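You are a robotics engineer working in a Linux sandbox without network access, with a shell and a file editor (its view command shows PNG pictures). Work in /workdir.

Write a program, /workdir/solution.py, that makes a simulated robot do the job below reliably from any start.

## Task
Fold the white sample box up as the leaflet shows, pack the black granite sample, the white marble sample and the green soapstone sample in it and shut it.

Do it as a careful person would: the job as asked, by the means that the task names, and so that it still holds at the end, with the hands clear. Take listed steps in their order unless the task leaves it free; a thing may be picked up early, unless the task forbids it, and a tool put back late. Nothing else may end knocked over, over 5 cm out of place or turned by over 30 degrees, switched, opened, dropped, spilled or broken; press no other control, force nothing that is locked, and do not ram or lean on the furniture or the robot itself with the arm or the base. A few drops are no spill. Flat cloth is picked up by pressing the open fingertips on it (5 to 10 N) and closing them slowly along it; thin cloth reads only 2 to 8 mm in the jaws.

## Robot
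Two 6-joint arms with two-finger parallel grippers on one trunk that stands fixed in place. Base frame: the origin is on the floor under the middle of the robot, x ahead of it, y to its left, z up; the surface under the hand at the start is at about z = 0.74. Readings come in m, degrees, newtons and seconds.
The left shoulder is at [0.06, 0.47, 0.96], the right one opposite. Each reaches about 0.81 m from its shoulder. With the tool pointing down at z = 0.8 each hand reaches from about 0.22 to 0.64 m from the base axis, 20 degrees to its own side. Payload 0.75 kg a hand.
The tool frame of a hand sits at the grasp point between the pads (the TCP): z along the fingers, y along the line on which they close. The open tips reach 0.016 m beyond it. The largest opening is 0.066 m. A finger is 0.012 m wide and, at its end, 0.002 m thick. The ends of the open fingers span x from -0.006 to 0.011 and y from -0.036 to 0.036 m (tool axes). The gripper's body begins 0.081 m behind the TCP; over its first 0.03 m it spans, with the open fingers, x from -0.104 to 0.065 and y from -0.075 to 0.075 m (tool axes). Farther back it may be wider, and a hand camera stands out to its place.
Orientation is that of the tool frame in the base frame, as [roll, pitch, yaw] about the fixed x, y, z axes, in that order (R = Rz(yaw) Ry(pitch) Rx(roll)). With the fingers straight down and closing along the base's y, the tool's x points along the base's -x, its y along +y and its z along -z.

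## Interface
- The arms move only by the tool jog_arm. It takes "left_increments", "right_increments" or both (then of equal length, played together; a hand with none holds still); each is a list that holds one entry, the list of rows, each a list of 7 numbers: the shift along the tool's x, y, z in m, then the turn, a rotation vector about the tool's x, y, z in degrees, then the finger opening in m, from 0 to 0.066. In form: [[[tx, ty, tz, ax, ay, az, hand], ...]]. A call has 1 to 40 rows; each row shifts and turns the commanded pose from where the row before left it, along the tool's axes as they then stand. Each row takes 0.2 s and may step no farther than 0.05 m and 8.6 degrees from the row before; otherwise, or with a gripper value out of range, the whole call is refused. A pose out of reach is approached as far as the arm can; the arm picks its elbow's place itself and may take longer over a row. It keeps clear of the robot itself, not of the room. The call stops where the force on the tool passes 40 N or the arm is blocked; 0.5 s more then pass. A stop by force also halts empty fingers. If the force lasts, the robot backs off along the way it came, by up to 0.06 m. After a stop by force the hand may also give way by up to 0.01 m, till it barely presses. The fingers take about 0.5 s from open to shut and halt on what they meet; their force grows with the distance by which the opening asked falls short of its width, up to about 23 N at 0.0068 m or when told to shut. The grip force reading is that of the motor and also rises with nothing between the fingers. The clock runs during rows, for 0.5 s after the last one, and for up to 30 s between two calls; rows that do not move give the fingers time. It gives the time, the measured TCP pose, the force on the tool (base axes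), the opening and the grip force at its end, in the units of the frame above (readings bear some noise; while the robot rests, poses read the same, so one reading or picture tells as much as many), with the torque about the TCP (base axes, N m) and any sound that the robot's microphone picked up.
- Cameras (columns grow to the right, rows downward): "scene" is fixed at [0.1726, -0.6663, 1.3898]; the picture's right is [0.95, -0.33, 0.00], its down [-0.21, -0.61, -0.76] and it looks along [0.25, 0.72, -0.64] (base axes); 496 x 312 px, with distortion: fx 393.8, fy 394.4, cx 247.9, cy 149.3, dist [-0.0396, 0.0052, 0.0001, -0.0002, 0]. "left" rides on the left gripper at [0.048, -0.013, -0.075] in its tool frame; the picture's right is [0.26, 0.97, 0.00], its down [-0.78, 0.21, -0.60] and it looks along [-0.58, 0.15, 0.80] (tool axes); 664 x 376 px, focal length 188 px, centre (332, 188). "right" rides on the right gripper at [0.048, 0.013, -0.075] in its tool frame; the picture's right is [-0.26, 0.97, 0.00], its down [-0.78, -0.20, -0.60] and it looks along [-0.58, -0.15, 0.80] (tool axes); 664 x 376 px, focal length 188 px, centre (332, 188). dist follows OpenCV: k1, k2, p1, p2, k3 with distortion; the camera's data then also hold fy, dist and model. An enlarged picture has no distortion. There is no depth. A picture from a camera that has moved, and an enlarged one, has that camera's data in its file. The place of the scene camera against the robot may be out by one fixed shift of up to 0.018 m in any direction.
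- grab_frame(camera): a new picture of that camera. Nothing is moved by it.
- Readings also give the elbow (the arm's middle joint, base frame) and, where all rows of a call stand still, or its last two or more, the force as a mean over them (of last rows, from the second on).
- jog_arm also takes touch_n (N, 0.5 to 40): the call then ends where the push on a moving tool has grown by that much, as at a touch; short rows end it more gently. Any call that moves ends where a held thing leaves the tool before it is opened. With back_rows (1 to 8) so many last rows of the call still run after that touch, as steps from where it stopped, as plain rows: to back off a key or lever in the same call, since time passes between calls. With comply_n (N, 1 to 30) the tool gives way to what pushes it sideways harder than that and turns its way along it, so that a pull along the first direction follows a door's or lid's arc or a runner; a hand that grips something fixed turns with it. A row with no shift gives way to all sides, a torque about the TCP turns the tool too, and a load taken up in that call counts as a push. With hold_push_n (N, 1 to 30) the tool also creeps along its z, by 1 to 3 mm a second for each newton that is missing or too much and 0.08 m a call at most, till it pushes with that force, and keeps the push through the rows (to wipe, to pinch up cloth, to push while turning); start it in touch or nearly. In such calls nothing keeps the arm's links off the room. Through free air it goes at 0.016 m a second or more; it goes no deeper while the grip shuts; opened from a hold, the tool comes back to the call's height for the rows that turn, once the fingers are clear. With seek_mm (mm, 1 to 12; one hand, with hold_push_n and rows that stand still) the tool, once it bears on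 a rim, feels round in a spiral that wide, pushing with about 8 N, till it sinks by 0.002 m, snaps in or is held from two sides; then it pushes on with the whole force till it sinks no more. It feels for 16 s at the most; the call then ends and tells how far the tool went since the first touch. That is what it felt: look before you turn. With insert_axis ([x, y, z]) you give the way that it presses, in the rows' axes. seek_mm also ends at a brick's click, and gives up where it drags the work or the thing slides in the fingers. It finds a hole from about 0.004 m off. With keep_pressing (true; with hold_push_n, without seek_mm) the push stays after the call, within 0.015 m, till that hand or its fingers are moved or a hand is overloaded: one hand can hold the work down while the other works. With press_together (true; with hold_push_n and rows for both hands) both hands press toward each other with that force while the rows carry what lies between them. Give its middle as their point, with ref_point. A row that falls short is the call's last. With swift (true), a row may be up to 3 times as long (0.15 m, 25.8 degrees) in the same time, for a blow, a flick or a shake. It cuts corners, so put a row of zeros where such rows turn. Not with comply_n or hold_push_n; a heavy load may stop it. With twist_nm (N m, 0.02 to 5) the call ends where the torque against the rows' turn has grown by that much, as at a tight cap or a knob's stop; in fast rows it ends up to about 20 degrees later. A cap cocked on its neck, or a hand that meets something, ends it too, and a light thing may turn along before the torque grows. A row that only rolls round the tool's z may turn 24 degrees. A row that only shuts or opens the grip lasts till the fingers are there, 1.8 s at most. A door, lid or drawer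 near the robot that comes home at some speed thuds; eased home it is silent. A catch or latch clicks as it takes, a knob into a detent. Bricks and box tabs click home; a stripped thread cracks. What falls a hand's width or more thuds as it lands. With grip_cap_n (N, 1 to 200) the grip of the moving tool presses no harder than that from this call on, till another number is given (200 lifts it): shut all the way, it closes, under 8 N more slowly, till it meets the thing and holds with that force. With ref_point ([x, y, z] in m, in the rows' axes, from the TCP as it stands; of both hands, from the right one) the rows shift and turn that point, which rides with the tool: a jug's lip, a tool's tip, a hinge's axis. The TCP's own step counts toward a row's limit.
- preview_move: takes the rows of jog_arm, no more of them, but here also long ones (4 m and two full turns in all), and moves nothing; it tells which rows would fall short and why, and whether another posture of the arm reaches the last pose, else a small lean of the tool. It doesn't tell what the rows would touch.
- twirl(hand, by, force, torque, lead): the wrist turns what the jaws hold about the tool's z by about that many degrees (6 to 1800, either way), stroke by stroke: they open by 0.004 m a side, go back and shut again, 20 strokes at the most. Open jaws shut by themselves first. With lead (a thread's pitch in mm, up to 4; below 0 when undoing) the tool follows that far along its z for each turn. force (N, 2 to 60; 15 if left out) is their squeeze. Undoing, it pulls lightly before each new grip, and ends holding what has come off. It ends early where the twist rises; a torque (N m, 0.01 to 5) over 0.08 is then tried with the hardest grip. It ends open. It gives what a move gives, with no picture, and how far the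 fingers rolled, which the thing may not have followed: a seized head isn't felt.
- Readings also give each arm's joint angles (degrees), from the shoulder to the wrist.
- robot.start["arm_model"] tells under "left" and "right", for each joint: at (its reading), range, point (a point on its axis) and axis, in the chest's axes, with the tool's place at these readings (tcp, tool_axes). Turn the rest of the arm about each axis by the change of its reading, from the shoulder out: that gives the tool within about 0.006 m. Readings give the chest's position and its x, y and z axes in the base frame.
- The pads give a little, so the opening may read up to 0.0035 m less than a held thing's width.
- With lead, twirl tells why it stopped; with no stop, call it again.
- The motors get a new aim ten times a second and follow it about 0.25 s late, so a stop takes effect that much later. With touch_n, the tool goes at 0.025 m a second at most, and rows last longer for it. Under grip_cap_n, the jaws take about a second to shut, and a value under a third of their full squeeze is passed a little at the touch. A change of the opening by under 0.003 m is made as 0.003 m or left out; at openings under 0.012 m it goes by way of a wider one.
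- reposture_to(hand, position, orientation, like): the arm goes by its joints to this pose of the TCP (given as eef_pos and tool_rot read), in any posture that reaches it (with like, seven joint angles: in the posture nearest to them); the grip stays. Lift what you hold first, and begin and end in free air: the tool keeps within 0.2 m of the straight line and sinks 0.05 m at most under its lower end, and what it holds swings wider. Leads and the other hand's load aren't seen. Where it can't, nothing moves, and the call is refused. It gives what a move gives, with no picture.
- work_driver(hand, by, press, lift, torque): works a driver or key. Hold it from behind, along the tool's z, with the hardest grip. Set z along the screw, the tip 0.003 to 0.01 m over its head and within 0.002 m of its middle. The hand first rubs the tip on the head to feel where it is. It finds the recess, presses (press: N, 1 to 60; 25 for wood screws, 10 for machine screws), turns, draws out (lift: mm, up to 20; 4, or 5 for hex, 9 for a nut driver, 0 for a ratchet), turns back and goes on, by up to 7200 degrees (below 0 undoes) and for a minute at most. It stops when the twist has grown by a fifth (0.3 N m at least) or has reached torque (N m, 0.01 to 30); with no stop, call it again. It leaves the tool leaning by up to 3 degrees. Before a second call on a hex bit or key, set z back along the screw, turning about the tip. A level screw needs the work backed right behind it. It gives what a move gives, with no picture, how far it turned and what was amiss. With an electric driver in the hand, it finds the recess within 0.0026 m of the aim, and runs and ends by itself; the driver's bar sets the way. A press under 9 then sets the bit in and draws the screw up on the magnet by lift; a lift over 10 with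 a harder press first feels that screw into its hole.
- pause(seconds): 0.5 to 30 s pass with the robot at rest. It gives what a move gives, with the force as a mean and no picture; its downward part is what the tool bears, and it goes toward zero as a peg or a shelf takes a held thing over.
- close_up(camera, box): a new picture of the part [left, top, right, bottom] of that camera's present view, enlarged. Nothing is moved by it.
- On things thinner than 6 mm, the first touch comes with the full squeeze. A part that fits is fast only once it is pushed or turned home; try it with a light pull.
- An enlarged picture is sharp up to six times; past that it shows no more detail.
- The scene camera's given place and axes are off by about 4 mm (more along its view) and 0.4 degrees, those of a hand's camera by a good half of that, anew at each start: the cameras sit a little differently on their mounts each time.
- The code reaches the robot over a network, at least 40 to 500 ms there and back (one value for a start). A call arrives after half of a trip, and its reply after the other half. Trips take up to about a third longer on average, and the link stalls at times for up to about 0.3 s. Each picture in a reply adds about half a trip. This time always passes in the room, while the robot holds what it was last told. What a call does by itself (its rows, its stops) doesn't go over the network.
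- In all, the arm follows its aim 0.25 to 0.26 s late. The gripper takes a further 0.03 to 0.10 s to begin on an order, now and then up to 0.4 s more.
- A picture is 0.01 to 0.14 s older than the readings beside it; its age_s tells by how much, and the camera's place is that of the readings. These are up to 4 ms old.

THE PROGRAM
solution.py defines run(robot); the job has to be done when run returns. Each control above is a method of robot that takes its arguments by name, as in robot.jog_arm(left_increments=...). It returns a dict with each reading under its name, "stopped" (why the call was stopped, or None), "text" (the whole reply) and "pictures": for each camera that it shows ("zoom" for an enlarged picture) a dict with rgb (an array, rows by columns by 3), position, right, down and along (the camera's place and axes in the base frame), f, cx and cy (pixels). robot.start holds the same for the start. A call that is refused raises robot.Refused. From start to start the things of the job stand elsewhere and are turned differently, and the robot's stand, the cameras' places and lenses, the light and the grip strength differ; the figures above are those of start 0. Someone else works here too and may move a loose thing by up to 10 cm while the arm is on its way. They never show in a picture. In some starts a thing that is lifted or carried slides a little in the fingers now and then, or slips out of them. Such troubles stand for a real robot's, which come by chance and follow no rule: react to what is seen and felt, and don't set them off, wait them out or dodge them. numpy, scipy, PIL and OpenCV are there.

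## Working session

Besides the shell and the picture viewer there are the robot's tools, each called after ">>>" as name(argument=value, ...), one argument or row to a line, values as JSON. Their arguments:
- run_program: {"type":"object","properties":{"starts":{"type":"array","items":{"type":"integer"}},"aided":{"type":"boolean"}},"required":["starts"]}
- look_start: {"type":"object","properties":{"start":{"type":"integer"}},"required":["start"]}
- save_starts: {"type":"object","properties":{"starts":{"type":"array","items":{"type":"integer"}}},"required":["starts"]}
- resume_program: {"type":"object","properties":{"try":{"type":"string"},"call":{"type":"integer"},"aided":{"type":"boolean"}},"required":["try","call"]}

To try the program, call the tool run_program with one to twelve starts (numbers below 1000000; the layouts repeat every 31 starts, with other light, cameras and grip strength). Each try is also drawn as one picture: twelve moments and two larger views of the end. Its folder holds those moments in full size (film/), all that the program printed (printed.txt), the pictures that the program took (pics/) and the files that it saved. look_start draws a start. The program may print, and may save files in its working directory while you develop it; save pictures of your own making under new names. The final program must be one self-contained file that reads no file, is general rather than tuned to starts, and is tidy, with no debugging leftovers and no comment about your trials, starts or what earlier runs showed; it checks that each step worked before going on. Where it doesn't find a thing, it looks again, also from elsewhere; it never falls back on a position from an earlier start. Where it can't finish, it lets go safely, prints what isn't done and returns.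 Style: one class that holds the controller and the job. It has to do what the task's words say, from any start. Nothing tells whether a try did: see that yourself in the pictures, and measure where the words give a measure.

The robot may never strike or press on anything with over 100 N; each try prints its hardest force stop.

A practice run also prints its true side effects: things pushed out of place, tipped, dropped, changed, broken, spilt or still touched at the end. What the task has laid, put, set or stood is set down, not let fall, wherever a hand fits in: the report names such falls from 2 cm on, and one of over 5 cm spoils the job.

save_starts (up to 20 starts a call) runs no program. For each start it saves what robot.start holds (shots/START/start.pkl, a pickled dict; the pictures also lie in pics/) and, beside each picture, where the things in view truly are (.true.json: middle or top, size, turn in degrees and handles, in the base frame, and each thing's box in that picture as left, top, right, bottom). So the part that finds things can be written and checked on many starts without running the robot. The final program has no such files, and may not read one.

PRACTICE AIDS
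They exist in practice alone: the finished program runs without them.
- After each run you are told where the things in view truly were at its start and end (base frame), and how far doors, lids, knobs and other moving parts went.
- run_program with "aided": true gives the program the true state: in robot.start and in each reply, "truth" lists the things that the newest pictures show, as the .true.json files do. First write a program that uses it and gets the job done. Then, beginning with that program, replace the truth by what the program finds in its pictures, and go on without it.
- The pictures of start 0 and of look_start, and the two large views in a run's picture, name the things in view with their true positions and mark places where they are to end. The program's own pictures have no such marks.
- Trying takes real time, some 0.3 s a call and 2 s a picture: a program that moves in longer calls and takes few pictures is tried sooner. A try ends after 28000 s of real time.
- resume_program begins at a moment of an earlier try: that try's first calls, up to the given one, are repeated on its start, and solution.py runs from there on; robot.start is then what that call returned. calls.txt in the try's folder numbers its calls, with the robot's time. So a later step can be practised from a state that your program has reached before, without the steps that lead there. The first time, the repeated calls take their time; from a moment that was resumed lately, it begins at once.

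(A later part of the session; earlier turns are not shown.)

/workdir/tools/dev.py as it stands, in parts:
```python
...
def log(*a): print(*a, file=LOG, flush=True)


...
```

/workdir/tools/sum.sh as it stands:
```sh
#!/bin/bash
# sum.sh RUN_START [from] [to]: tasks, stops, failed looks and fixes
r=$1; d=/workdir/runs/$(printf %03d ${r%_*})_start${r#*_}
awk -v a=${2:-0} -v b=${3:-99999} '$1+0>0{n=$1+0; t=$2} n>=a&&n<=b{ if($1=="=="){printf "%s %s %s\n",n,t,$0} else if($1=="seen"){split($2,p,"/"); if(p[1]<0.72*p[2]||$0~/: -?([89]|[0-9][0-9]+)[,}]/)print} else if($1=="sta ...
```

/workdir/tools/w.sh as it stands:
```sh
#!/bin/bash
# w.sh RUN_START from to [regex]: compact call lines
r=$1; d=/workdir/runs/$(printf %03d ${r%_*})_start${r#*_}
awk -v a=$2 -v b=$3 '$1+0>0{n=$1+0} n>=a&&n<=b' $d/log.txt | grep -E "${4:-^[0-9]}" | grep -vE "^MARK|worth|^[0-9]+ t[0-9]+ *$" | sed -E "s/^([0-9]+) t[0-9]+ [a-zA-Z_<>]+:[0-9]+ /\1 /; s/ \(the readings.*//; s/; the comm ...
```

```bash
cd /workdir && cat src/60_job.py src/10_arm.py
```

```text
    # ---------------------------------------------------------------- the job

    def work(self, *tasks):
        """Takes steps toward the first task that is not done, until all are.

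        A task is what it is for, a test that is given the number of steps taken toward it, and the step, likewise.
        """
        taken = collections.Counter()
        while todo := [task for task in tasks if not task[1](taken[task[0]])]:
            what, _, step = todo[0]
            if taken[what] == MOST_TRIES:
                raise Trouble(f"failed to {what}")
            log("==", what, taken[what])
            self.cramped, self.whim = self.cramped if taken[what] else [], 2 * MM * min(taken[what], 2)
            try:
                step(taken[what])
            except Upset as upset:
                log("UPSET", upset)
                self.recover()
            taken[what] += 1

    def folding(self, name, least, step, gauge=None):
        """The task of folding a panel until it rests beyond an angle; a little less will do after repeated tries."""
        return (f"fold the {name}", lambda tries: self.fold(gauge or name) > least - 2 * max(tries - 1, 0),
                lambda _: step(name))

    def free_hands(self):
        """Sets down or lets go of whatever the hands hold, and lifts them clear."""
        (holder, hold), self.holding = self.holding or (None, None), None
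        if holder:
            with contextlib.suppress(Trouble):
                self.move(holder, [hold] * 2, push=-HOLD_DOWN * EZ)
        for hand in sorted(HANDS, key=lambda h: h == holder):
            with contextlib.suppress(Trouble):
                if self.holds_stone(hand):
                    self.move(hand, raised(self.tool(hand), TABLE + 6 * MM - carry(self.tool(hand), TIP)[2]), 0.005, touch_n=10)
            with contextlib.suppress(Trouble):
                self.set_gap(hand, min(OPEN, self.opening(hand) + 0.012 * self.grips(hand)), grip_cap_n=200)
            with contextlib.suppress(Trouble):
                self.move(hand, raised(self.tool(hand), max(0.01, TABLE + 0.1 - carry(self.tool(hand), TIP)[2])), 0.012)

    def recover(self):
        """After a stroke went wrong: frees the hands and sees how things stand."""
        for _ in range(3):
            self.free_hands()
            for name, pose in self.stones.items():
                self.stones[name] = flat_frame(*pose[:2, 3], np.arctan2(pose[1, 0], pose[0, 0]), min(pose[2, 3], TABLE + 0.012))
            hand = min(HANDS, key=lambda h: np.linalg.norm(self.tool(h)[:2, 3] - self.box()[:2, 3]))
            with contextlib.suppress(Upset):
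                return self.survey(hand)
        raise Trouble("the hands keep being stopped")

    def raise_panel(self, name):
        if self.edge_height(name) < 6 * MM:
            self.pinch(name)
        if self.edge_height(name) > 5 * MM:
            self.hook(name)

    def raising_strokes(self, name):
        bent = dict(top=3, inner=7) if name == "inner" else {name: 12}
        return [self.supposing(bent, self.lift_stroke, name), self.pinch_stroke(name)]

    def preparing(self, strokes):
        """The task of sliding the box, once, to where the strokes that a function gives are easy."""
        return "place the box", lambda tries: tries > 0, lambda _: self.station(strokes())

    def raise_sides(self):
        def ease(name):
            return min(self.prospects(stroke, np.eye(4)[None])[0] for stroke in self.raising_strokes(name)) + self.crease(name)[0, 3]

        first, second = sorted(SIDES, key=ease, reverse=True)
        self.work(self.folding(first, 77, self.raise_panel))
        self.work(self.preparing(lambda: self.raising_strokes(second)), self.folding(second, 77, self.raise_panel))

    def fold_ears(self):
        self.work(self.preparing(lambda: [self.ear_stroke(name) for name in FRONT_EARS + BACK_EARS]),
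                  *(self.folding(name, 68, self.poke) for name in FRONT_EARS + BACK_EARS))

    def lock_front(self):
        def tucked(_):
            return self.clicks > 0 or self.fold("front") > 80 and self.fold("top") + self.fold("inner") > 165

        def click(tries):
            if tries and not self.clicks:
                self.reseat()
            if self.clicks < 2:
                self.press_tabs((0, 0, 60, -60, 0)[tries])

        self.work(self.folding("inner", 36, self.raise_panel, "front"),
                  ("tuck the inner wall down", tucked, lambda _: self.tuck()),
                  ("click the tabs home", lambda tries: self.clicks >= 2 or self.clicks == 1 and tries > 2,
                   click))

    def crease_lid(self):
        self.work(*(self.folding(name, 88, self.poke) for name in BACK_EARS))
        self.work(self.preparing(lambda: [stroke for name in WINGS + ("flap",) for stroke in self.raising_strokes(name)]),
                  *(self.folding(name, 88, self.raise_panel) for name in WINGS), self.folding("flap", 40, self.raise_panel))

    def pack_stones(self):
        def closing_strokes():
            berths = zip(("green", "black", "white"), sorted(BERTHS, key=lambda berth: self.spot(berth, 0, 0)[0]))
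            return [self.supposing(dict(back=17), self.lid_stroke), self.flap_stroke(),
                    self.cap_stroke(OTHER[self.lid_hand()]), *(self.grip_stroke(*pair) for pair in berths)]

        self.work(self.preparing(closing_strokes),
                  *((f"pack the {STONES[name]}", lambda _, name=name: name in self.packed,
                     lambda _, name=name: self.pack(name)) for name in STONES))

    def shut_lid(self):
        self.work(("lift the lid", lambda _: self.fold("back") > 9, lambda _: self.lift_lid()),
                  ("shut the lid", lambda _: self.fold("back") > 80 and self.fold("back") + self.fold("lid") > 173,
                   lambda _: self.shut()))

    def stages(self):
        return [("find the things", self.find_everything), ("raise the sides", self.raise_sides),
                ("fold the ears in", self.fold_ears), ("lock the front wall", self.lock_front),
                ("fold the wings and the flap", self.crease_lid), ("pack the samples", self.pack_stones),
                ("shut the lid", self.shut_lid)]

    def run(self):
        stages = self.stages()
        try:
            while stages:
                stages[0][1]()
                del stages[0]
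        except (Trouble, self.robot.Refused) as trouble:
            print(f"Not done: {', '.join(what for what, _ in stages)} ({trouble}).")
            self.free_hands()
        else:
            print("The box is folded, packed and shut.")
        for hand in HANDS:
            with contextlib.suppress(Trouble):
                self.park(hand)
    # ---------------------------------------------------------------- the arms

    def chain(self, hand, q):
        """The tool's pose at these joint angles, with a point on each joint's axis and the axis."""
        s = MIRROR[hand]
        waist = turn(EZ * s * q[0])
        fore = waist @ turn(EY * (q[1] + q[2] - np.pi / 2))
        rolled = fore @ turn(EX * s * q[3])
        last = rolled @ turn(EY * q[4]) @ turn(EX * s * q[5])
        shoulder = self.shoulder[hand]
        elbow = shoulder + UPPER_ARM * (waist @ turn(EY * (q[1] + UPPER_ARM_BEND)))[:, 2]
        wrist = elbow + FOREARM * fore[:, 0]
        pose = frame(np.c_[-last[:, 2], last[:, 1], last[:, 0]], wrist + WRIST_TO_TCP * last[:, 0])
        return (pose, np.array([shoulder, shoulder, elbow, wrist, wrist, wrist]),
                np.array([s * EZ, waist[:, 1], waist[:, 1], s * fore[:, 0], rolled[:, 1], s * last[:, 0]]))

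    def solve(self, hand, poses):
        """The joint angles of one or many tool poses, and by how much they keep inside the joints' ranges."""
        s = MIRROR[hand]
        wrist = poses[..., :3, 3] - WRIST_TO_TCP * poses[..., :3, 2] - self.shoulder[hand]
        azimuth = np.arctan2(wrist[..., 1], wrist[..., 0])
        out, up = np.hypot(wrist[..., 0], wrist[..., 1]), wrist[..., 2]
        span = np.hypot(out, up)
        rise = np.arctan2(up, out)
        at_shoulder = np.arccos(np.clip((span ** 2 + UPPER_ARM ** 2 - FOREARM ** 2) / (2 * span * UPPER_ARM), -1, 1))
        at_wrist = np.arccos(np.clip((span ** 2 + FOREARM ** 2 - UPPER_ARM ** 2) / (2 * span * FOREARM), -1, 1))
        lean, dip = np.pi / 2 - rise - at_shoulder - UPPER_ARM_BEND, at_wrist - rise
        ca, sa, cd, sd = np.cos(azimuth), np.sin(azimuth), np.cos(dip), np.sin(dip)
        fore = np.stack([np.stack([ca * cd, sa * cd, -sd], -1), np.stack([-sa, ca, 0 * ca], -1),
                         np.stack([ca * sd, sa * sd, cd], -1)], -2)
        m = fore @ poses[..., :3, :3]
        q = np.stack([s * azimuth, lean, dip - lean + np.pi / 2, s * np.arctan2(m[..., 1, 2], -m[..., 2, 2]),
                      np.arccos(np.clip(m[..., 0, 2], -1, 1)), s * np.arctan2(m[..., 0, 1], -m[..., 0, 0])], -1)
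        room = np.minimum(q - self.limits[:, 0], self.limits[:, 1] - q).min(-1)
        return q, np.minimum(room, np.minimum(at_shoulder + at_wrist - 12 * DEG, q[..., 4] - 12 * DEG))

    @staticmethod
    def read_pose(reply, hand):
        return frame(Rotation.from_euler("xyz", reply[hand + "_tool_rot"], degrees=True).as_matrix(),
                     reply[hand + "_eef_pos"])

    def note(self, reply):
        self.reply = reply
        self.clicks += reply.get("text", "").partition("heard:")[2].partition("\n")[0].count("click")
        for hand in HANDS:
            self.joints[hand] = self.solve(hand, self.read_pose(reply, hand))[0]

    def true_chain(self, hand, q=None):
        """As chain, for the joint readings q, corrected by what the pictures have shown."""
        own = self.state[ARM_AT[hand]:]
        pose, points, axes = self.chain(hand, (self.joints[hand] if q is None else q) + own[:6])
        pose[:3, 3] += own[12:15]
        return pose, points + own[12:15], axes

    def tool(self, hand):
        return self.true_chain(hand)[0]

    def readings_for(self, hand, poses):
        """The joint readings at which the tool truly has these poses, and the room left in the joints."""
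        own = self.state[ARM_AT[hand]:]
        shifted = np.array(poses)
        shifted[..., :3, 3] -= own[12:15]
        q, room = self.solve(hand, shifted)
        return q - own[:6], room

    def force(self, hand):
        return np.array(self.reply[hand + "_wrist_force"])

    def opening(self, hand):
        return self.reply[hand + "_finger_gap"]

    def grips(self, hand):
        return self.opening(hand) > 0.5 * MM and self.reply[hand + "_grip_force"] > 3

    def waypoints(self, hand, poses, step, push=None, gap=None, at=TIP):
        """Joint goals, joint loads and openings, one per row, along true poses; the last rows are short.

        push (a force) and gap are given once, or once for each pose.
        """
        pushes = np.broadcast_to(np.zeros(3) if push is None else push, (len(poses), 3))
        gaps = np.broadcast_to(self.gap[hand] if gap is None else gap, len(poses))
        here, path, along = self.true_chain(hand, self.goal[hand])[0], [], []
        for k, pose in enumerate(poses):
            swing = np.linalg.norm(turn_vector(here[:3, :3].T @ pose[:3, :3]))
            length = max(np.linalg.norm(pose[:3, 3] - here[:3, 3]), swing * min(0.22, step / (2.5 * DEG)))
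            count = int(np.ceil(max(length / step, swing / (6.5 * DEG), 1e-3)))
            shares = list(np.arange(1, count + 1) / count)
            if k == len(poses) - 1 and length / count > 6 * MM:
                shares[-1:] = [1 - 0.4 / count, 1 - 0.1 / count, 1]
            path += [between(here, pose, share) for share in shares]
            along += [k - 1 + share for share in shares]
            here = pose
        q, room = self.readings_for(hand, np.array(path))
        if room.min() < 0 or np.abs(np.diff(np.vstack([self.goal[hand], q]), axis=0)).max() > 60 * DEG:
            raise Trouble(f"the {hand} hand cannot reach along its way")
        keys, points = np.arange(len(poses)), []
        for angles, place in zip(q, along):
            pose, centres, axes = self.chain(hand, angles)
            force = [np.interp(place, keys, column) for column in pushes.T]
            points.append((angles, np.cross(axes, carry(pose, at) - centres) @ force / STIFFNESS,
                           np.interp(place, keys, gaps), np.array(force)))
        return points

    def rows_for(self, hand, points):
        """Rows that lead each joint by its friction band and load, so that it arrives at its goal."""
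        rows, last = [], np.where(self.load[hand] == 0, self.joints[hand], self.goal[hand])
        for q, load, gap, *_ in points:
            moved = np.abs(q - last) > 0.04 * DEG
            self.heading[hand] = np.where(moved, np.sign(q - last), self.heading[hand])
            last = np.where(moved, q, last)
            lead = self.band[hand][:, 0] + self.heading[hand] * self.band[hand][:, 1]
            wanted = np.clip(q + lead + load, self.limits[:, 0] + DEG, self.limits[:, 1] - DEG)
            pose, before = self.chain(hand, wanted)[0], self.command[hand]
            count = int(np.ceil(max(np.linalg.norm(pose[:3, 3] - before[:3, 3]) / 0.048, 1e-3,
                                    np.linalg.norm(turn_vector(before[:3, :3].T @ pose[:3, :3])) / (8.4 * DEG))))
            for k in range(count):
                after = between(before, pose, (k + 1) / count)
                step = np.linalg.inv(self.command[hand]) @ after
                rows.append([*map(float, step[:3, 3]), *map(float, turn_vector(step[:3, :3]) / DEG), float(gap)])
                self.command[hand] = after
            self.goal[hand], self.load[hand], self.gap[hand] = q, load, gap
        return rows

    def play(self, rows, **options):
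        """Sends rows for one or both hands. If they are cut short, the commands start afresh from the readings."""
        length = max(len(r) for r in rows.values())
        rows = {h: r + [[0.0] * 6 + r[-1][6:]] * (length - len(r)) for h, r in rows.items()}
        for first in range(0, length, 40):
            reply = self.robot.jog_arm(**{h + "_increments": [r[first:first + 40]] for h, r in rows.items()},
                                       **options)
            self.note(reply)
            if reply["stopped"] or "out of reach" in reply["text"]:
                for hand in HANDS:
                    self.command[hand], self.goal[hand] = self.read_pose(reply, hand), self.joints[hand].copy()
                    self.load[hand] = np.zeros(6)
                raise Upset("a move was stopped")

    def learn_friction(self, hand, before):
        """After a move through free air: how far each moving joint came to rest behind its command."""
        trail = self.solve(hand, self.command[hand])[0] - self.joints[hand]
        travel = self.joints[hand] - before
        for j in range(6):
            cov = self.band_cov[hand][j]
            cov[0, 0] += (0.004 * np.linalg.norm(travel[1:5])) ** 2 + (0.03 * DEG) ** 2
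            if travel[j] * self.heading[hand][j] > 0.15 * DEG:
                row = np.array([1.0, self.heading[hand][j]])
                gain = cov @ row / (row @ cov @ row + (0.15 * DEG) ** 2)
                self.band[hand][j] += gain * np.clip(trail[j] - row @ self.band[hand][j], -DEG, DEG)
                self.band[hand][j, 1] = max(self.band[hand][j, 1], 0.0)
                cov -= np.outer(gain, row @ cov)

    def move(self, hand, poses, step=0.03, gap=None, push=None, free=False, at=TIP, **options):
        """Takes the tool along true poses. push is a force for the tips to exert; free says that nothing is touched."""
        self.move_both({hand: poses}, step, {hand: gap}, {hand: push}, free, at, **options)

    def move_both(self, paths, step=0.03, gaps=None, pushes=None, free=False, at=TIP, **options):
        before = dict(self.joints)
        points = {h: self.waypoints(h, np.reshape(p, (-1, 4, 4)), step, (pushes or {}).get(h), (gaps or {}).get(h), at)
                  for h, p in paths.items()}
        rows = {hand: self.rows_for(hand, points[hand]) for hand in paths}
        self.play(rows, **options)
        for hand in paths if free else ():
            self.learn_friction(hand, before[hand])

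    def sweep_through(self, hand, poses, pushes, step, gaps=None, at=TIP):
        """Takes the tool along a stroke, and lets the soft arm catch up every few poses."""
        for k in range(0, len(poses), 3):
            self.move(hand, poses[k:k + 3], step, None if gaps is None else gaps[k:k + 3], pushes[k:k + 3], at=at)

    def miss(self, hand, pose):
        """From where the tips would be in this pose to where they are."""
        return carry(self.tool(hand), TIP) - carry(pose, TIP)

    def settle(self, hand, pose, within=1 * MM):
        """Brings the tips exactly to a pose in free air."""
        for _ in range(3):
            if np.linalg.norm(self.miss(hand, pose)) < within:
                break
            self.move(hand, pose, 0.006, free=True)

    def set_gap(self, hand, gap, **options):
        self.gap[hand] = gap
        self.play({hand: [[0.0] * 6 + [float(gap)]]}, **options)
```

```bash
cd /workdir && bash tools/sum.sh 53_12; echo; bash tools/sum.sh 53_5
```

```text
 stone err [ 0. -3. 0.] -8
 stone err [ 1.5 -1. 0. ] -4
 stone err [-0.5 -0.5 0. ] 1
 stone err [4. 0. 0.] 2
22 t49 sideL 0; 51 t113 == place the box 0;
 station [389.1 95.5 156.2] [400. 50. 145.] 1.47 1.72
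63 t146 sideR 0;
87 hook L tip 69,0,21 miss 1,0,11 F -2,1,3 g20.9 sideR=150.1 front earR=-44.0 back earR=-43.9 box 403,51,145 !! left force at 40 N
95 t211 == place the box 0;
 station [401.5 48.2 145. ] [420. -50. 194.] 2.05 2.21
106 t257 front earR 0; 120 t300 front earL 0; 131 t336 back earL 0;
 station [420.2 -45.2 193.9] [380. -50. 187.] -14.00 0.37
157 t415 back earR 0; 172 t461 inner 0;
186 press L tip 17,-131,19 miss -1,-2,0 F -4,11,2 g54.4 top=0.0 inner=7.1 box 381,-49,187 !! left force at 40 N
204 t541 == tuck the inner wall down 0;
 seen 132/151 v37 [ 1.2 -0.5 -0. ] {front: -3, top: 22, inner: -19, front earR: 6, front earL: 6}
239 t620 == tuck the inner wall down 1;
 seen 130/140 v38 [ 1.8 0.6 -0. ] {top: 20, inner: -19, front earL: 5}
 seen 95/98 v39 [ 1. -0.3 0.4] {top: 19, inner: -19, front earL: 4}
 seen 77/81 v40 [1.1 0.6 0.3] {top: 19, inner: -18, front earL: 4}
279 nudge L tip -26,-57,42 miss -6,10,39 F -3,3,-0 g22.7 front=89.2 top=26.9 inner=101.0 sideR=89.2 front earR=89.6 front earL=90.1 box 382,-51,186 !! left force at 45 N
 seen 192/195 v41 [1.2 0.6 0.6] {front: -3, top: 22, inner: -19, sideR: 3, sideL: 4, front earL: 4}
287 t707 == tuck the inner wall down 2;
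 seen 100/120 v42 [1.4 0.1 0.6] {front: -3, top: 21, inner: -19}
 seen 189/189 v43 [1.1 0.4 0.5] {front: -3, top: 21, inner: -19}
 seen 213/216 v44 [2. 1.3 0.4] {top: 20, inner: -19}
 seen 35/41 v45 [3. 0. 0.4] {top: 20, inner: -19}
 seen 84/86 v46 [ 0.1 0.3 -0.2] {top: 20, inner: -19, front earR: -4}
312 tuck L tip -25,-48,45 miss -5,14,38 F -8,12,0 g33.1 front=90.9 top=26.5 inner=80.8 front earR=100.8 sideL=83.0 front earL=94.5 box 386,-53,184 !! left force at 40 N
316 set_gap R tip 111,2,5 miss -0,3,-2 F 0,1,1 g13.7 sideR=82.2 front earR=82.6 !! right force at 40 N
 seen 187/189 v47 [1.6 0.4 0.2] {top: 20, inner: -19, sideR: 4}
320 t778 == tuck the inner wall down 3;
 seen 39/47 v48 [ 2.8 0.2 -0.2] {top: 19, inner: -19}
 seen 29/45 v49 [ 2.5 0. -0.2] {top: 19, inner: -19, sideR: 4}
 seen 83/84 v50 [1.4 1.6 0.6] {top: 19, inner: -19, front earR: -5}
360 nudge L tip -24,-53,47 miss -4,15,44 F -6,8,4 g28.1 front=90.0 top=24.8 inner=83.6 sideR=89.9 front earR=97.4 sideL=81.0 front earL=92.0 !! left force at 40 N
364 set_gap R tip 112,-0,5 miss 0,3,-2 F 1,1,3 g13.7 sideR=82.2 front earR=82.7 !! right force at 40 N
END {front: 53.0, top: 23.4, inner: 69.7, back: -0.0, lid: 0.0, flap: 0.0, sideR: 82.1, back earR: 91.1, wingR: 0.9, back earL: 90.5, wingL: 0.1} cpu 120

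 stone err [ 4. -1.5 0. ] 0
 stone err [ 4. -5.5 0. ] -1
 stone err [ 4. -3. 0.] 1
 stone err [ 3.5 -5. 0. ] -1
 stone err [-3. -2.5 0. ] 1
16 t40 sideL 0; 46 t113 == place the box 0;
 station [366.7 87.9 156.3] [380. 100. 145.] -4.06 1.64
58 t152 sideR 0;
79 hook L tip 72,-26,21 miss 4,-1,10 F 3,0,5 g21.1 sideR=149.5 front earR=-40.9 back earR=-40.9 box 383,106,145 !! left force at 40 N
87 t217 == place the box 0;
 station [381.5 100.1 145.3] [400. 100. 159.] 2.36 2.50
97 t255 front earR 0; 111 t295 front earL 0; 125 t334 back earL 0; 140 t371 back earR 0;
 station [401.2 98.1 159. ] [440. 100. 173.] -8.74 0.20
 seen 16/24 v25 [ 0.1 -4.7 -0.6] {}
164 t438 inner 0; 189 t502 == tuck the inner wall down 0;
 seen 59/81 v31 [ 1.9 -2.3 -0.2] {front: 4, sideL: 10}
210 tuck L tip -19,-56,41 miss 1,10,28 F -5,4,4 g42.2 top=69.5 inner=30.0 sideR=88.8 sideL=88.7 front earL=108.9 !! left force at 40 N
 seen 125/171 v33 [-1.3 -2.1 0.1] {front: 26, top: -37, sideR: 7}
FIX [-1.3 -2.1 0.1] {front: 26, top: -37}
218 t576 == tuck the inner wall down 1;
 seen 81/88 v35 [ 0.5 -2.9 -0.3] {sideL: 10}
237 tuck L tip -25,-53,40 miss -5,7,27 F -1,-1,1 g43.4 top=66.1 inner=37.7 front earR=105.6 sideL=90.3 front earL=112.4 box 438,103,173 !! left force at 40 N
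245 t646 == tuck the inner wall down 2;
 seen 27/51 v39 [ 3.9 -4.2 0.2] {sideL: 9}
 seen 84/91 v40 [ 0.8 -3.2 -0.4] {front earR: -7, sideL: 9}
264 tuck L tip -0,-52,42 miss -4,7,28 F -5,4,-1 g36.5 top=67.7 inner=39.2 front earR=93.1 sideL=87.4 front earL=98.8 !! left force at 40 N
272 t716 == tuck the inner wall down 3;
 seen 31/51 v43 [ 1.6 -4.4 -0.3] {top: 4, sideL: 9}
 seen 95/100 v44 [ 0.9 -3.4 -0.1] {top: 4, front earR: -8, sideL: 3}
291 tuck L tip -25,-51,39 miss -5,9,26 F -10,5,-3 g37.4 top=65.3 inner=42.2 sideR=89.1 front earR=96.4 sideL=89.5 front earL=105.8 box 438,99,174 !! left force at 40 N
 seen 182/204 v45 [ 0.9 -3.9 -0.1] {front: -17, top: 48, inner: 33}
 seen 181/202 v45 [ 0.9 -4.1 -0.2] {front: -17, top: 48, inner: 33}
 seen 182/211 v45 [ 1. -4.3 -0.2] {front: -10, top: 39, inner: 29}
 seen 182/211 v45 [ 1. -4.3 -0.2] {front: -10, top: 39, inner: 29}
 seen 248/255 v46 [ 2. -2. -0.2] {top: 14, inner: -13}
301 t791 == tuck the inner wall down 4;
 seen 156/163 v47 [ 1.8 -3.8 -0.3] {top: 12, inner: -14}
 seen 32/46 v48 [ 2.8 -4.8 0. ] {front: 3, top: 12, inner: -14, sideL: 8}
 seen 81/92 v49 [-2.5 0.6 0.3] {front: 3, top: 13, inner: -14, front earR: -6}
321 tuck L tip -22,-47,37 miss -2,16,30 F -9,7,1 g34.8 top=68.2 inner=46.6 front earR=90.5 sideL=86.5 front earL=93.9 !! left force at 40 N
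325 set_gap R tip 110,3,5 miss 1,3,-1 F 2,9,3 g13.0 sideR=79.0 front earR=80.1 box 434,93,174 !! right force at 40 N
 seen 162/176 v50 [-0.3 -4.5 -0.2] {front: -4, top: 16, inner: -12}
END {front: 52.2, top: 38.0, inner: 24.6, lid: 0.0, flap: 0.0, sideR: 78.9, front earR: 80.0, back earR: 91.6, wingR: 0.2, sideL: 71.8, front earL: 77.2, wingL: 0.0} cpu 
```

```bash
cd /workdir && W=190 bash tools/w.sh 53_12 196 240 '^[0-9]|choose|seen'; echo; W=190 bash tools/w.sh 53_5 180 218 '^[0-9]|choose|seen'
```

```text
196 set_up left 
 seen 66/66 v32 [ 2. -0.6 -0.3] {}
197 hook L tip 0,-148,10 miss 0,1,3 F 0,0,3 g45.0 
198 hook L tip -1,-143,6 miss -1,1,3 F 7,-18,3 g46.1 top=-0.9 inner=5.9 
199 hook L tip -2,-104,74 miss -2,2,5 F 5,-13,1 g45.4 front=32.8 top=16.4 inner=24.8 
200 hook L tip -2,-52,92 miss -2,0,5 F 6,-15,2 g36.7 front=75.7 top=13.9 inner=21.5 feL=81.9 
201 hook L tip -2,-32,89 miss -2,2,6 F 5,-15,2 g32.8 front=90.5 feR=96.8 feL=97.6 
202 hook L tip -0,-41,115 miss -0,-1,-2 F -3,9,-3 g32.8 front=43.4 top=4.9 inner=11.0 feR=82.4 feL=79.2 
203 travel L tip -39,-104,111 miss 1,-1,-2 F -3,5,-2 g65.5 box 383,-50,188 
204 look_over left 
 seen 211/220 v33 [ 2.2 0.7 -0.1] {front: 3, top: -5}
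205 go box 383,-49,188 
 choose right [ 0 27 1 0] room 10.2 
206 let_go R tip 4,22,58 miss 2,1,-5 F -6,-4,-6 g0.0 box 384,-48,188 
207 travel R tip -122,-3,65 miss 1,1,-3 F 16,9,2 g60.1 
208 set_up right 
 seen 108/109 v34 [ 1.2 -1. -0.1] {front: 3, top: -5}
209 clamp R tip -114,-5,13 miss -3,-1,2 F -3,-1,3 g60.1 
210 clamp R tip -110,-4,8 miss 2,-0,-2 F -9,-4,0 g1.8 front=41.9 sideL=89.4 feL=85.8 box 382,-49,188 
211 clamp R tip -110,-4,8 miss 1,0,2 F 2,1,25 g1.8 
212 let_go R tip -110,-4,8 miss 2,0,-1 F -9,-6,1 g1.8 box 382,-48,188 
213 set_gap R tip -110,-4,8 miss 1,0,-1 F -8,-5,-3 g49.7 sideL=79.0 feL=79.3 
214 let_go R tip -108,-2,58 miss 3,2,-9 F -1,-2,-5 g49.7 
 choose right [ 0 -27 -1 -1] room 5.5 
215 travel R tip 122,-1,67 miss -0,3,-1 F 5,6,3 g59.8 
216 set_up right 
 seen 88/92 v35 [ 2. -0.9 0.1] {front: 4, top: -5, sideL: 3}
217 clamp R tip 115,-3,11 miss 3,1,0 F 5,4,4 g59.8 
218 clamp R tip 109,-4,11 miss -2,-0,1 F 2,1,4 g2.2 sideR=88.3 feR=84.6 box 384,-48,188 
219 clamp R tip 109,-3,5 miss -3,1,-1 F -4,-2,19 g2.5 
 choose left (-20, 0, 1) room 15.7 
220 travel L tip -20,-161,91 miss -0,2,4 F -0,2,4 g43.6 
221 set_up left 
 seen 69/70 v36 [-2. 0.5 0.4] {front: 4, top: -5, feR: -4}
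222 tuck L tip -19,-162,55 miss 1,2,2 F -2,2,3 g43.6 
223 tuck L tip -17,-63,61 miss 3,3,1 F 4,-11,7 g43.6 front=91.4 top=23.0 inner=35.4 feR=107.7 sideL=76.8 feL=95.4 box 383,-49,188 
224 tuck L tip -21,-56,35 miss -1,9,23 F 6,-6,20 g41.0 top=20.2 inner=98.3 feR=96.9 sideL=81.6 feL=91.9 box 384,-49,188 
225 tuck L tip -22,-54,27 miss -2,12,20 F 4,-4,17 g36.4 front=90.6 top=25.5 inner=107.3 feR=90.1 sideL=83.4 
226 nudge L tip -22,-56,25 miss -2,11,18 F -5,12,8 g29.9 front=89.2 top=28.0 inner=113.2 sideL=84.4 feL=89.5 box 383,-49,188 
227 nudge L tip -22,-59,24 miss -2,8,19 F 2,-4,14 g23.4 top=32.3 inner=117.5 sideL=85.5 
228 nudge L tip -22,-63,21 miss -2,5,16 F 5,-7,14 g14.8 front=90.5 top=42.8 inner=124.0 sideL=87.0 box 384,-49,188 
229 nudge L tip -22,-65,19 miss -2,2,14 F 4,-7,14 g8.6 top=55.9 inner=122.7 box 384,-49,187 
230 nudge L tip -22,-65,18 miss -2,2,16 F 7,-13,24 g8.6 top=58.6 inner=120.7 box 384,-50,187 
231 nudge L tip -22,-65,18 miss -2,2,16 F 8,-16,20 g8.6 
232 squeeze L tip -25,-49,7 miss -5,-2,3 F 8,-19,4 g64.1 front=72.9 top=28.9 inner=69.8 feR=88.1 sideL=79.0 feL=85.3 
233 squeeze L tip -22,-49,87 miss -2,-2,-5 F 0,0,-5 g63.4 front=51.8 feR=85.9 sideL=78.1 feL=79.2 
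234 let_go R tip 112,-2,8 miss 2,1,-2 F -5,-3,-6 g2.5 box 380,-50,188 tilt1 
235 set_gap R tip 112,-2,8 miss 3,1,-2 F -3,-2,-6 g50.0 sideR=82.2 feR=82.5 box 380,-50,188 
236 let_go R tip 113,-1,63 miss 3,2,-3 F 2,1,-7 g50.0 
237 travel R tip 99,272,215 miss 2,1,1 F -7,-4,-0 g50.0 
238 travel L tip -31,35,141 miss -1,-3,-9 F -6,12,-2 g63.4 
239 look_over left 
 seen 132/151 v37 [ 1.2 -0.5 -0. ] {front: -3, top: 22, inner: -19, feR: 6, feL: 6}
240 go 
 choose right [20 27 1 0] room 19.4 

180 travel L tip -2,-148,38 miss -2,1,-0 F -2,1,3 g44.6 
181 set_up left 
 seen 58/58 v28 [-0.1 -4.5 -0.4] {}
182 hook L tip 1,-148,6 miss 1,1,-2 F -2,1,3 g44.6 
183 hook L tip 1,-142,3 miss 1,1,-0 F 10,-11,4 g45.6 
184 hook L tip 1,-112,60 miss 1,-6,-8 F -0,-4,-6 g45.1 front=27.0 top=14.2 inner=24.7 box 437,106,173 
185 hook L tip 0,-55,87 miss 0,-3,1 F 11,-9,3 g37.0 front=74.7 top=12.3 inner=21.9 feR=81.4 feL=81.0 
186 hook L tip -0,-37,84 miss -0,-3,1 F 9,-7,4 g33.1 front=89.5 top=11.5 inner=20.9 feR=95.3 sideL=55.1 feL=96.4 
187 hook L tip 0,-47,109 miss 0,-6,-8 F -4,2,-3 g32.9 front=43.1 top=3.3 inner=10.8 feR=80.0 feL=77.2 
188 travel L tip 111,-50,103 miss -1,-5,-5 F -6,5,-3 g66.0 
189 look_over left 
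 seen 279/285 v29 [ 0.6 -2.7 -0.4] {}
190 go 
 choose left [40 0 -1 5] room 10.3 
191 let_go R tip -39,24,56 miss 1,3,-7 F -1,-0,-6 g0.0 box 438,107,173 
192 travel R tip 57,444,216 miss 2,-0,2 F -7,-5,1 g0.0 
193 travel L tip -126,-40,68 miss 0,-0,2 F 6,-4,1 g60.0 
194 set_up left 
 seen 71/76 v30 [-0.4 -3.9 -0.4] {}
195 clamp L tip -113,-42,6 miss -1,-2,-2 F -17,8,-0 g60.0 
196 clamp L tip -110,-38,6 miss 2,2,-3 F -15,7,1 g2.2 front=40.5 sideL=92.0 feL=89.2 box 435,106,172 
197 clamp L tip -108,-38,5 miss 3,2,1 F 12,-7,21 g2.2 box 434,106,173 
198 let_go L tip -109,-38,5 miss 2,2,-2 F -8,5,-2 g2.2 box 435,106,173 
199 set_gap L tip -111,-39,6 miss 1,1,-2 F -2,2,-3 g49.9 sideL=71.9 feL=77.3 
200 let_go L tip -109,-41,55 miss 3,-1,-10 F 0,1,-5 g49.9 
 choose right [ 0 -27 1 -1] room 10.2 
201 travel R tip 125,-1,61 miss 1,3,-7 F 4,14,2 g59.8 
202 set_up right 
 seen 59/81 v31 [ 1.9 -2.3 -0.2] {front: 4, sideL: 10}
203 clamp R tip 114,-5,10 miss 2,-1,-1 F 6,12,4 g59.8 
204 clamp R tip 109,-5,12 miss -2,-1,2 F -1,-5,0 g2.6 sideR=87.7 feR=83.6 box 438,105,172 
205 clamp R tip 109,-4,7 miss -3,0,0 F -2,-4,23 g1.9 feR=84.5 box 438,104,172 
 choose left (-20, 0, 1) room 15.5 
206 travel L tip -20,-163,88 miss 0,1,1 F -1,0,4 g43.9 
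207 set_up left 
 seen 63/64 v32 [-0.5 -2. 0.4] {front: 4, feR: -5}
208 tuck L tip -16,-165,51 miss 4,0,-1 F 5,-2,2 g43.9 
209 tuck L tip -17,-64,58 miss 3,2,-2 F 9,-8,8 g43.4 front=91.3 top=33.3 inner=27.5 feR=106.5 sideL=70.7 feL=106.1 
210 tuck L tip -19,-56,41 miss 1,10,28 F -5,4,4 g42.2 top=69.5 inner=30.0 sideR=88.8 sideL=88.7 feL=108.9 !! 10 (left hand): the force on the tool passed its limit at 40 N
211 free_hands R tip 109,-4,7 miss -3,1,0 F -2,-2,15 g1.9 feR=103.5 feL=108.0 
212 set_gap L tip -19,-56,41 miss -0,-0,0 F -5,2,3 g42.2 feR=101.5 box 438,103,172 
213 free_hands L tip -17,-59,95 miss 1,-3,-5 F 1,-2,-6 g42.5 front=51.3 top=37.1 inner=14.0 feR=85.9 sideL=71.9 feL=77.3 
214 set_gap R tip 114,-4,7 miss 2,1,0 F -0,-1,16 g14.4 sideR=78.5 feR=80.1 box 439,103,172 
215 free_hands R tip 118,-2,93 miss 4,2,-7 F 0,-2,-5 g13.9 sideR=77.3 
216 travel R tip 57,440,215 miss 4,-3,1 F -6,-5,1 g13.9 
217 travel L tip -33,-30,112 miss -1,-3,2 F 11,-6,-1 g66.0 
218 look_over left 
 seen 125/171 v33 [-1.3 -2.1 0.1] {front: 26, top: -37, sideR: 7}
```

```bash
cd /workdir && for r in 53_3 53_20 53_31 53_8 53_10 53_14 52_1 52_7 52_12; do echo "#### $r"; W=170 bash tools/w.sh $r 0 999 ' tuck [LR] |choose (left|right) \(-?[0-9]+, -?[0-9]+, -?1\)|== tuck' | cut -c1-160; done
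```

```text
#### 53_3
== tuck the inner wall down 0
 choose right (20, 0, -1) room 15.4 
240 tuck R tip 22,-167,51 miss 2,0,1 F 0,1,4 g43.9 
241 tuck R tip 18,-62,57 miss -2,5,-3 F -14,-6,6 g43.7 front=91.3 top=30.2 inner=30.9 sideR=76.9 feR=98.3 feL=106.8 box 418,-54,26 
242 tuck R tip 23,-69,16 miss 3,-4,3 F -6,2,8 g40.5 front=88.6 top=97.2 inner=60.8 sideR=90.0 feR=89.5 sideL=90.0 feL=89.6 
243 tuck R tip 23,-64,9 miss 3,3,2 F -13,-1,6 g36.8 box 419,-55,26 
 choose right (25, 8, 1) room 3.6 
#### 53_20
== tuck the inner wall down 0
 choose left (-20, 0, 1) room 16.7 
212 tuck L tip -23,-163,52 miss -3,1,1 F -4,-0,3 g44.1 
213 tuck L tip -20,-71,57 miss 0,-4,-3 F 8,-7,8 g43.4 front=91.4 top=26.5 inner=27.9 feR=109.1 sideL=78.0 feL=95.4 box 420,50,151 
214 tuck L tip -23,-70,17 miss -3,-5,4 F 12,1,8 g40.6 front=89.8 top=97.7 inner=58.6 sideR=89.9 feR=89.6 sideL=90.3 feL=90.1 box 420,50,152 
215 tuck L tip -20,-64,5 miss -0,2,-2 F 13,-2,5 g36.0 top=96.8 inner=60.7 box 421,51,152 
 choose left (0, 0, 1) room 4.0 
#### 53_31
== tuck the inner wall down 0
 choose left (-20, 0, 1) room 16.5 
209 tuck L tip -21,-163,56 miss -1,2,4 F -1,0,4 g43.6 
210 tuck L tip -15,-64,58 miss 5,3,-2 F 9,-8,9 g43.6 front=91.4 top=27.5 inner=29.3 feR=108.0 sideL=77.3 feL=95.9 
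211 tuck L tip -20,-68,14 miss 0,-2,2 F 8,-0,9 g40.4 front=88.6 top=97.1 inner=60.9 sideR=89.9 feR=89.5 sideL=90.1 feL=89.5 
212 tuck L tip -20,-63,8 miss 0,4,1 F 8,-3,8 g37.0 box 428,49,173 
 choose left (0, -40, 1) room 2.6 
#### 53_8
== tuck the inner wall down 0
 choose left (-20, 0, 1) room 16.3 
236 tuck L tip -22,-165,51 miss -2,1,0 F -0,1,3 g43.8 
237 tuck L tip -14,-62,55 miss 6,4,-5 F 12,-10,6 g43.5 front=91.4 top=37.9 inner=27.8 feR=109.5 sideL=78.3 feL=99.6 
238 tuck L tip -21,-69,13 miss -1,-4,-0 F 11,-3,6 g40.6 front=88.7 top=97.0 inner=60.9 sideR=89.9 feR=89.5 sideL=90.0 feL=89.5 
239 tuck L tip -19,-64,6 miss 1,2,-1 F 13,-7,3 g36.2 box 423,0,166 
 choose left (0, -24, 1) room 3.4 
#### 53_10
== tuck the inner wall down 0
 choose left (-20, 0, 1) room 17.9 
227 tuck L tip -21,-163,53 miss -1,2,3 F -3,-1,3 g44.4 
228 tuck L tip -17,-65,58 miss 3,1,-2 F 6,-8,7 g44.0 front=90.7 top=32.9 inner=28.3 feR=90.5 sideL=78.3 feL=95.4 box 403,153,181 
229 tuck L tip -21,-68,13 miss -1,-3,0 F 6,-1,7 g40.0 top=97.8 inner=55.8 sideR=90.0 sideL=90.4 feL=90.9 
230 tuck L tip -22,-65,8 miss -2,2,2 F 5,-3,6 g36.3 inner=58.6 feR=89.6 feL=89.6 box 403,154,181 
 choose left (0, 0, 1) room 4.0 
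#### 53_14
== tuck the inner wall down 0
 choose left (-20, 0, 1) room 15.9 
215 tuck L tip -21,-163,57 miss -1,2,6 F -1,2,4 g44.5 
216 tuck L tip -17,-66,58 miss 3,1,-1 F 4,-10,9 g44.1 front=91.3 top=28.7 inner=30.1 feR=105.5 sideL=77.4 feL=96.5 box 422,95,199 
217 tuck L tip -20,-68,11 miss 0,-3,-1 F 4,-4,6 g41.0 front=89.4 top=97.4 inner=59.5 sideR=89.9 feR=89.6 sideL=90.2 feL=90.1 
218 tuck L tip -19,-65,5 miss 1,1,-2 F 4,-4,4 g37.1 inner=61.0 box 422,96,199 
 choose left (0, -24, 1) room 3.4 
#### 52_1
== tuck the inner wall down 0
 choose left (-20, 0, 1) room 14.8 
213 tuck L tip -21,-163,53 miss -1,-1,-1 F -3,-0,4 g43.9 
214 tuck L tip -18,-71,55 miss 2,-5,-5 F -5,-7,10 g43.7 front=91.5 top=29.5 inner=24.0 feR=109.3 sideL=77.4 feL=96.4 box 437,48,145 
215 tuck L tip -24,-68,17 miss -4,-2,5 F 8,4,8 g40.9 front=90.3 top=97.9 inner=57.6 sideR=90.0 feR=89.8 sideL=90.4 feL=91.2 box 437,47,145 
216 tuck L tip -19,-61,3 miss 1,5,-3 F 18,-0,5 g36.4 top=97.1 inner=59.7 feL=89.6 box 437,48,145 
 choose left (-25, -32, 1) room 3.5 
#### 52_7
== tuck the inner wall down 0
 choose left (-20, 0, 1) room 14.6 
245 tuck L tip -22,-164,53 miss -2,0,2 F 0,0,3 g43.7 
246 tuck L tip -16,-66,56 miss 4,1,-4 F 12,-5,7 g43.4 front=91.3 top=38.6 inner=13.5 feR=107.0 sideL=77.2 feL=99.5 
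247 tuck L tip -23,-68,18 miss -3,-3,5 F 3,4,7 g40.3 front=89.4 top=97.9 inner=58.6 feR=89.6 sideL=90.2 feL=89.6 
248 tuck L tip -21,-63,11 miss -1,4,4 F 13,1,6 g36.9 inner=60.0 
 choose left (-25, -24, 1) room 3.0 
#### 52_12
== tuck the inner wall down 0
 choose left (-20, 0, 1) room 14.6 
213 tuck L tip -19,-160,54 miss 1,4,2 F -0,0,4 g43.9 
214 tuck L tip -14,-63,58 miss 6,4,-2 F 6,-10,7 g43.6 front=91.4 top=31.4 inner=31.8 feR=107.8 sideL=78.2 feL=96.1 
215 tuck L tip -20,-68,12 miss 0,-2,-0 F 8,-5,4 g40.3 front=88.5 top=94.5 inner=61.5 feR=89.5 sideL=89.6 feL=89.5 
216 tuck L tip -19,-64,6 miss 1,2,-1 F 7,-7,3 g36.7 top=96.1 
 choose left (-25, -32, -1) room 3.5 
 choose left (0, 0, 1) room 4.0 
 choose left (0, 0, 1) room 4.0 
 choose left (0, 0, -1) room 4.0 
 choose left (0, 0, -1) room 4.0 
```

```bash
cd /workdir; cat > tools/hist.py <<'E'
import sys,re
r=sys.argv[1]; names=sys.argv[2].split(','); a,b=r.split('_')
lo,hi=(int(sys.argv[3]),int(sys.argv[4])) if len(sys.argv)>3 else (0,9999)
out={n:[] for n in names}; n=0
for l in open(f'/workdir/runs/{int(a):03d}_start{b}/log.txt'):
    m=re.match(r'(\d+) t\d+ \S+ (\S+)',l)
    if m: n=int(m.group(1))
    if not lo<=n<=hi: continue
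    if l.startswith('=='):
        for k in names: out[k].append('|'+re.sub('fold the |front |back |== ','',l.strip())[:6].replace(' ','')+':' if 0 else '|')
    if m:
        for k in names:
            v=re.search(' '+k.replace('_',' ')+r'=(-?[\d.]+)',l)
            if v: out[k].append('%s%.0f'%(m.group(2)[0],float(v.group(1))))
for k in names: print(r,k,' '.join(out[k]))
E
for r in 53_5 53_12 53_3 53_20 53_31 53_8 53_10 53_14; do python3 tools/hist.py $r sideL,sideR 0 235; done
```

```text
53_5 sideL | p10 p25 p40 p16 h14 h56 h87 h138 h148 h78 | s89 s78 | | | | p85 p79 p74 | p84 p74 p26 p54 | | h55 | c92 s72 t71 t89 f72 | c89 c90 l89 s72
53_5 sideR | | | p10 p23 p38 p15 h49 h93 h140 h150 f148 f83 | s90 s83 | p79 p74 | | | s89 s83 p87 p82 p33 p61 | | c88 t89 s78 f77 | c88
53_12 sideL | p10 p24 p37 p13 h57 h85 h138 h149 h78 | s89 s78 | | | | p76 p86 p77 p76 | p80 p89 p80 p45 p61 | | | c89 s79 t77 t82 t83 n84 n86 n87 s79 s78
53_12 sideR | | | p10 p23 p39 p15 h50 h95 h139 h150 f148 f82 | s89 s82 | p88 p84 p74 | | s89 s82 | p90 p84 p41 p64 | | c88 s82
53_3 sideL | | | p10 p23 p36 p13 h12 h48 h85 h139 h149 f146 f82 | s89 s83 | s91 s90 s83 | p93 p91 p73 | p75 p92 p88 p34 p63 | | | s92 s81
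53_3 sideR | p10 p23 p38 p14 h16 h55 h93 h136 h148 h78 | s90 s78 | | | p83 p75 | | | p84 p73 p41 p61 | | c89 c90 s78
53_20 sideL | p10 p24 p39 p16 h54 h98 h138 h148 h81 | s94 s81 | | | | p83 p93 p90 p79 | p84 p76 p37 p62 | | | t63 c89 s81 t78 t90 n89 |
53_20 sideR | | | p10 p23 p38 p14 h13 h50 h94 h138 h153 f151 f84 | | p86 p83 p78 | | | s90 s85 p87 p79 p36 p64 | | s90 s82 c88 t90 n89 |
53_31 sideL | p11 p25 p40 p16 h56 h87 h137 h149 h80 | | | | p80 | p85 p79 | p83 p74 p43 p63 | | | c92 s81 t77 t90 n89 |
53_31 sideR | | | p10 p24 p14 h12 h61 h96 h139 h150 f148 f83 | s89 s83 | p77 p74 | | | p88 p77 p25 p53 | h54 | c88 t90 n89 |
53_8 sideL | p10 p24 p38 p14 h52 h93 h139 h148 h79 | s89 s80 | | | | p88 p79 p70 p69 | s90 s80 p91 p78 p46 p62 | | h63 | c88 c90 s80
53_8 sideR | | | p10 p24 p37 p13 h59 h91 h137 h150 h82 | s89 s82 | p81 p83 p81 | | | s92 s82 p78 p84 p77 p33 p62 | | s90 s80 c88
53_10 sideL | p10 p22 p10 h51 h91 h140 h151 h82 | s89 s82 | | | | p81 | p83 p76 p36 p62 | | h63 | c89 s81 t78 t90 n89
53_10 sideR | | | p10 p23 p39 p15 h54 h95 h140 h151 f149 f83 | s89 s83 | p79 p75 | | | s89 s83 p80 p83 p76 p29 p58 | h59 | s89 s76 c88 t90
53_14 sideL | | | p10 p24 p35 p14 h55 h91 h140 h151 h81 | | | p86 p87 p84 p80 | p78 p82 p75 p34 p62 | | h62 | c89 s80 t77 t90 n89 |
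53_14 sideR | p10 p24 p39 p15 h57 h96 h141 h151 f148 f83 | s90 s83 | | | p90 p87 p75 | | | s90 s83 p80 p74 p31 p60 | | s90 s78 c88 t90 n89 |
```

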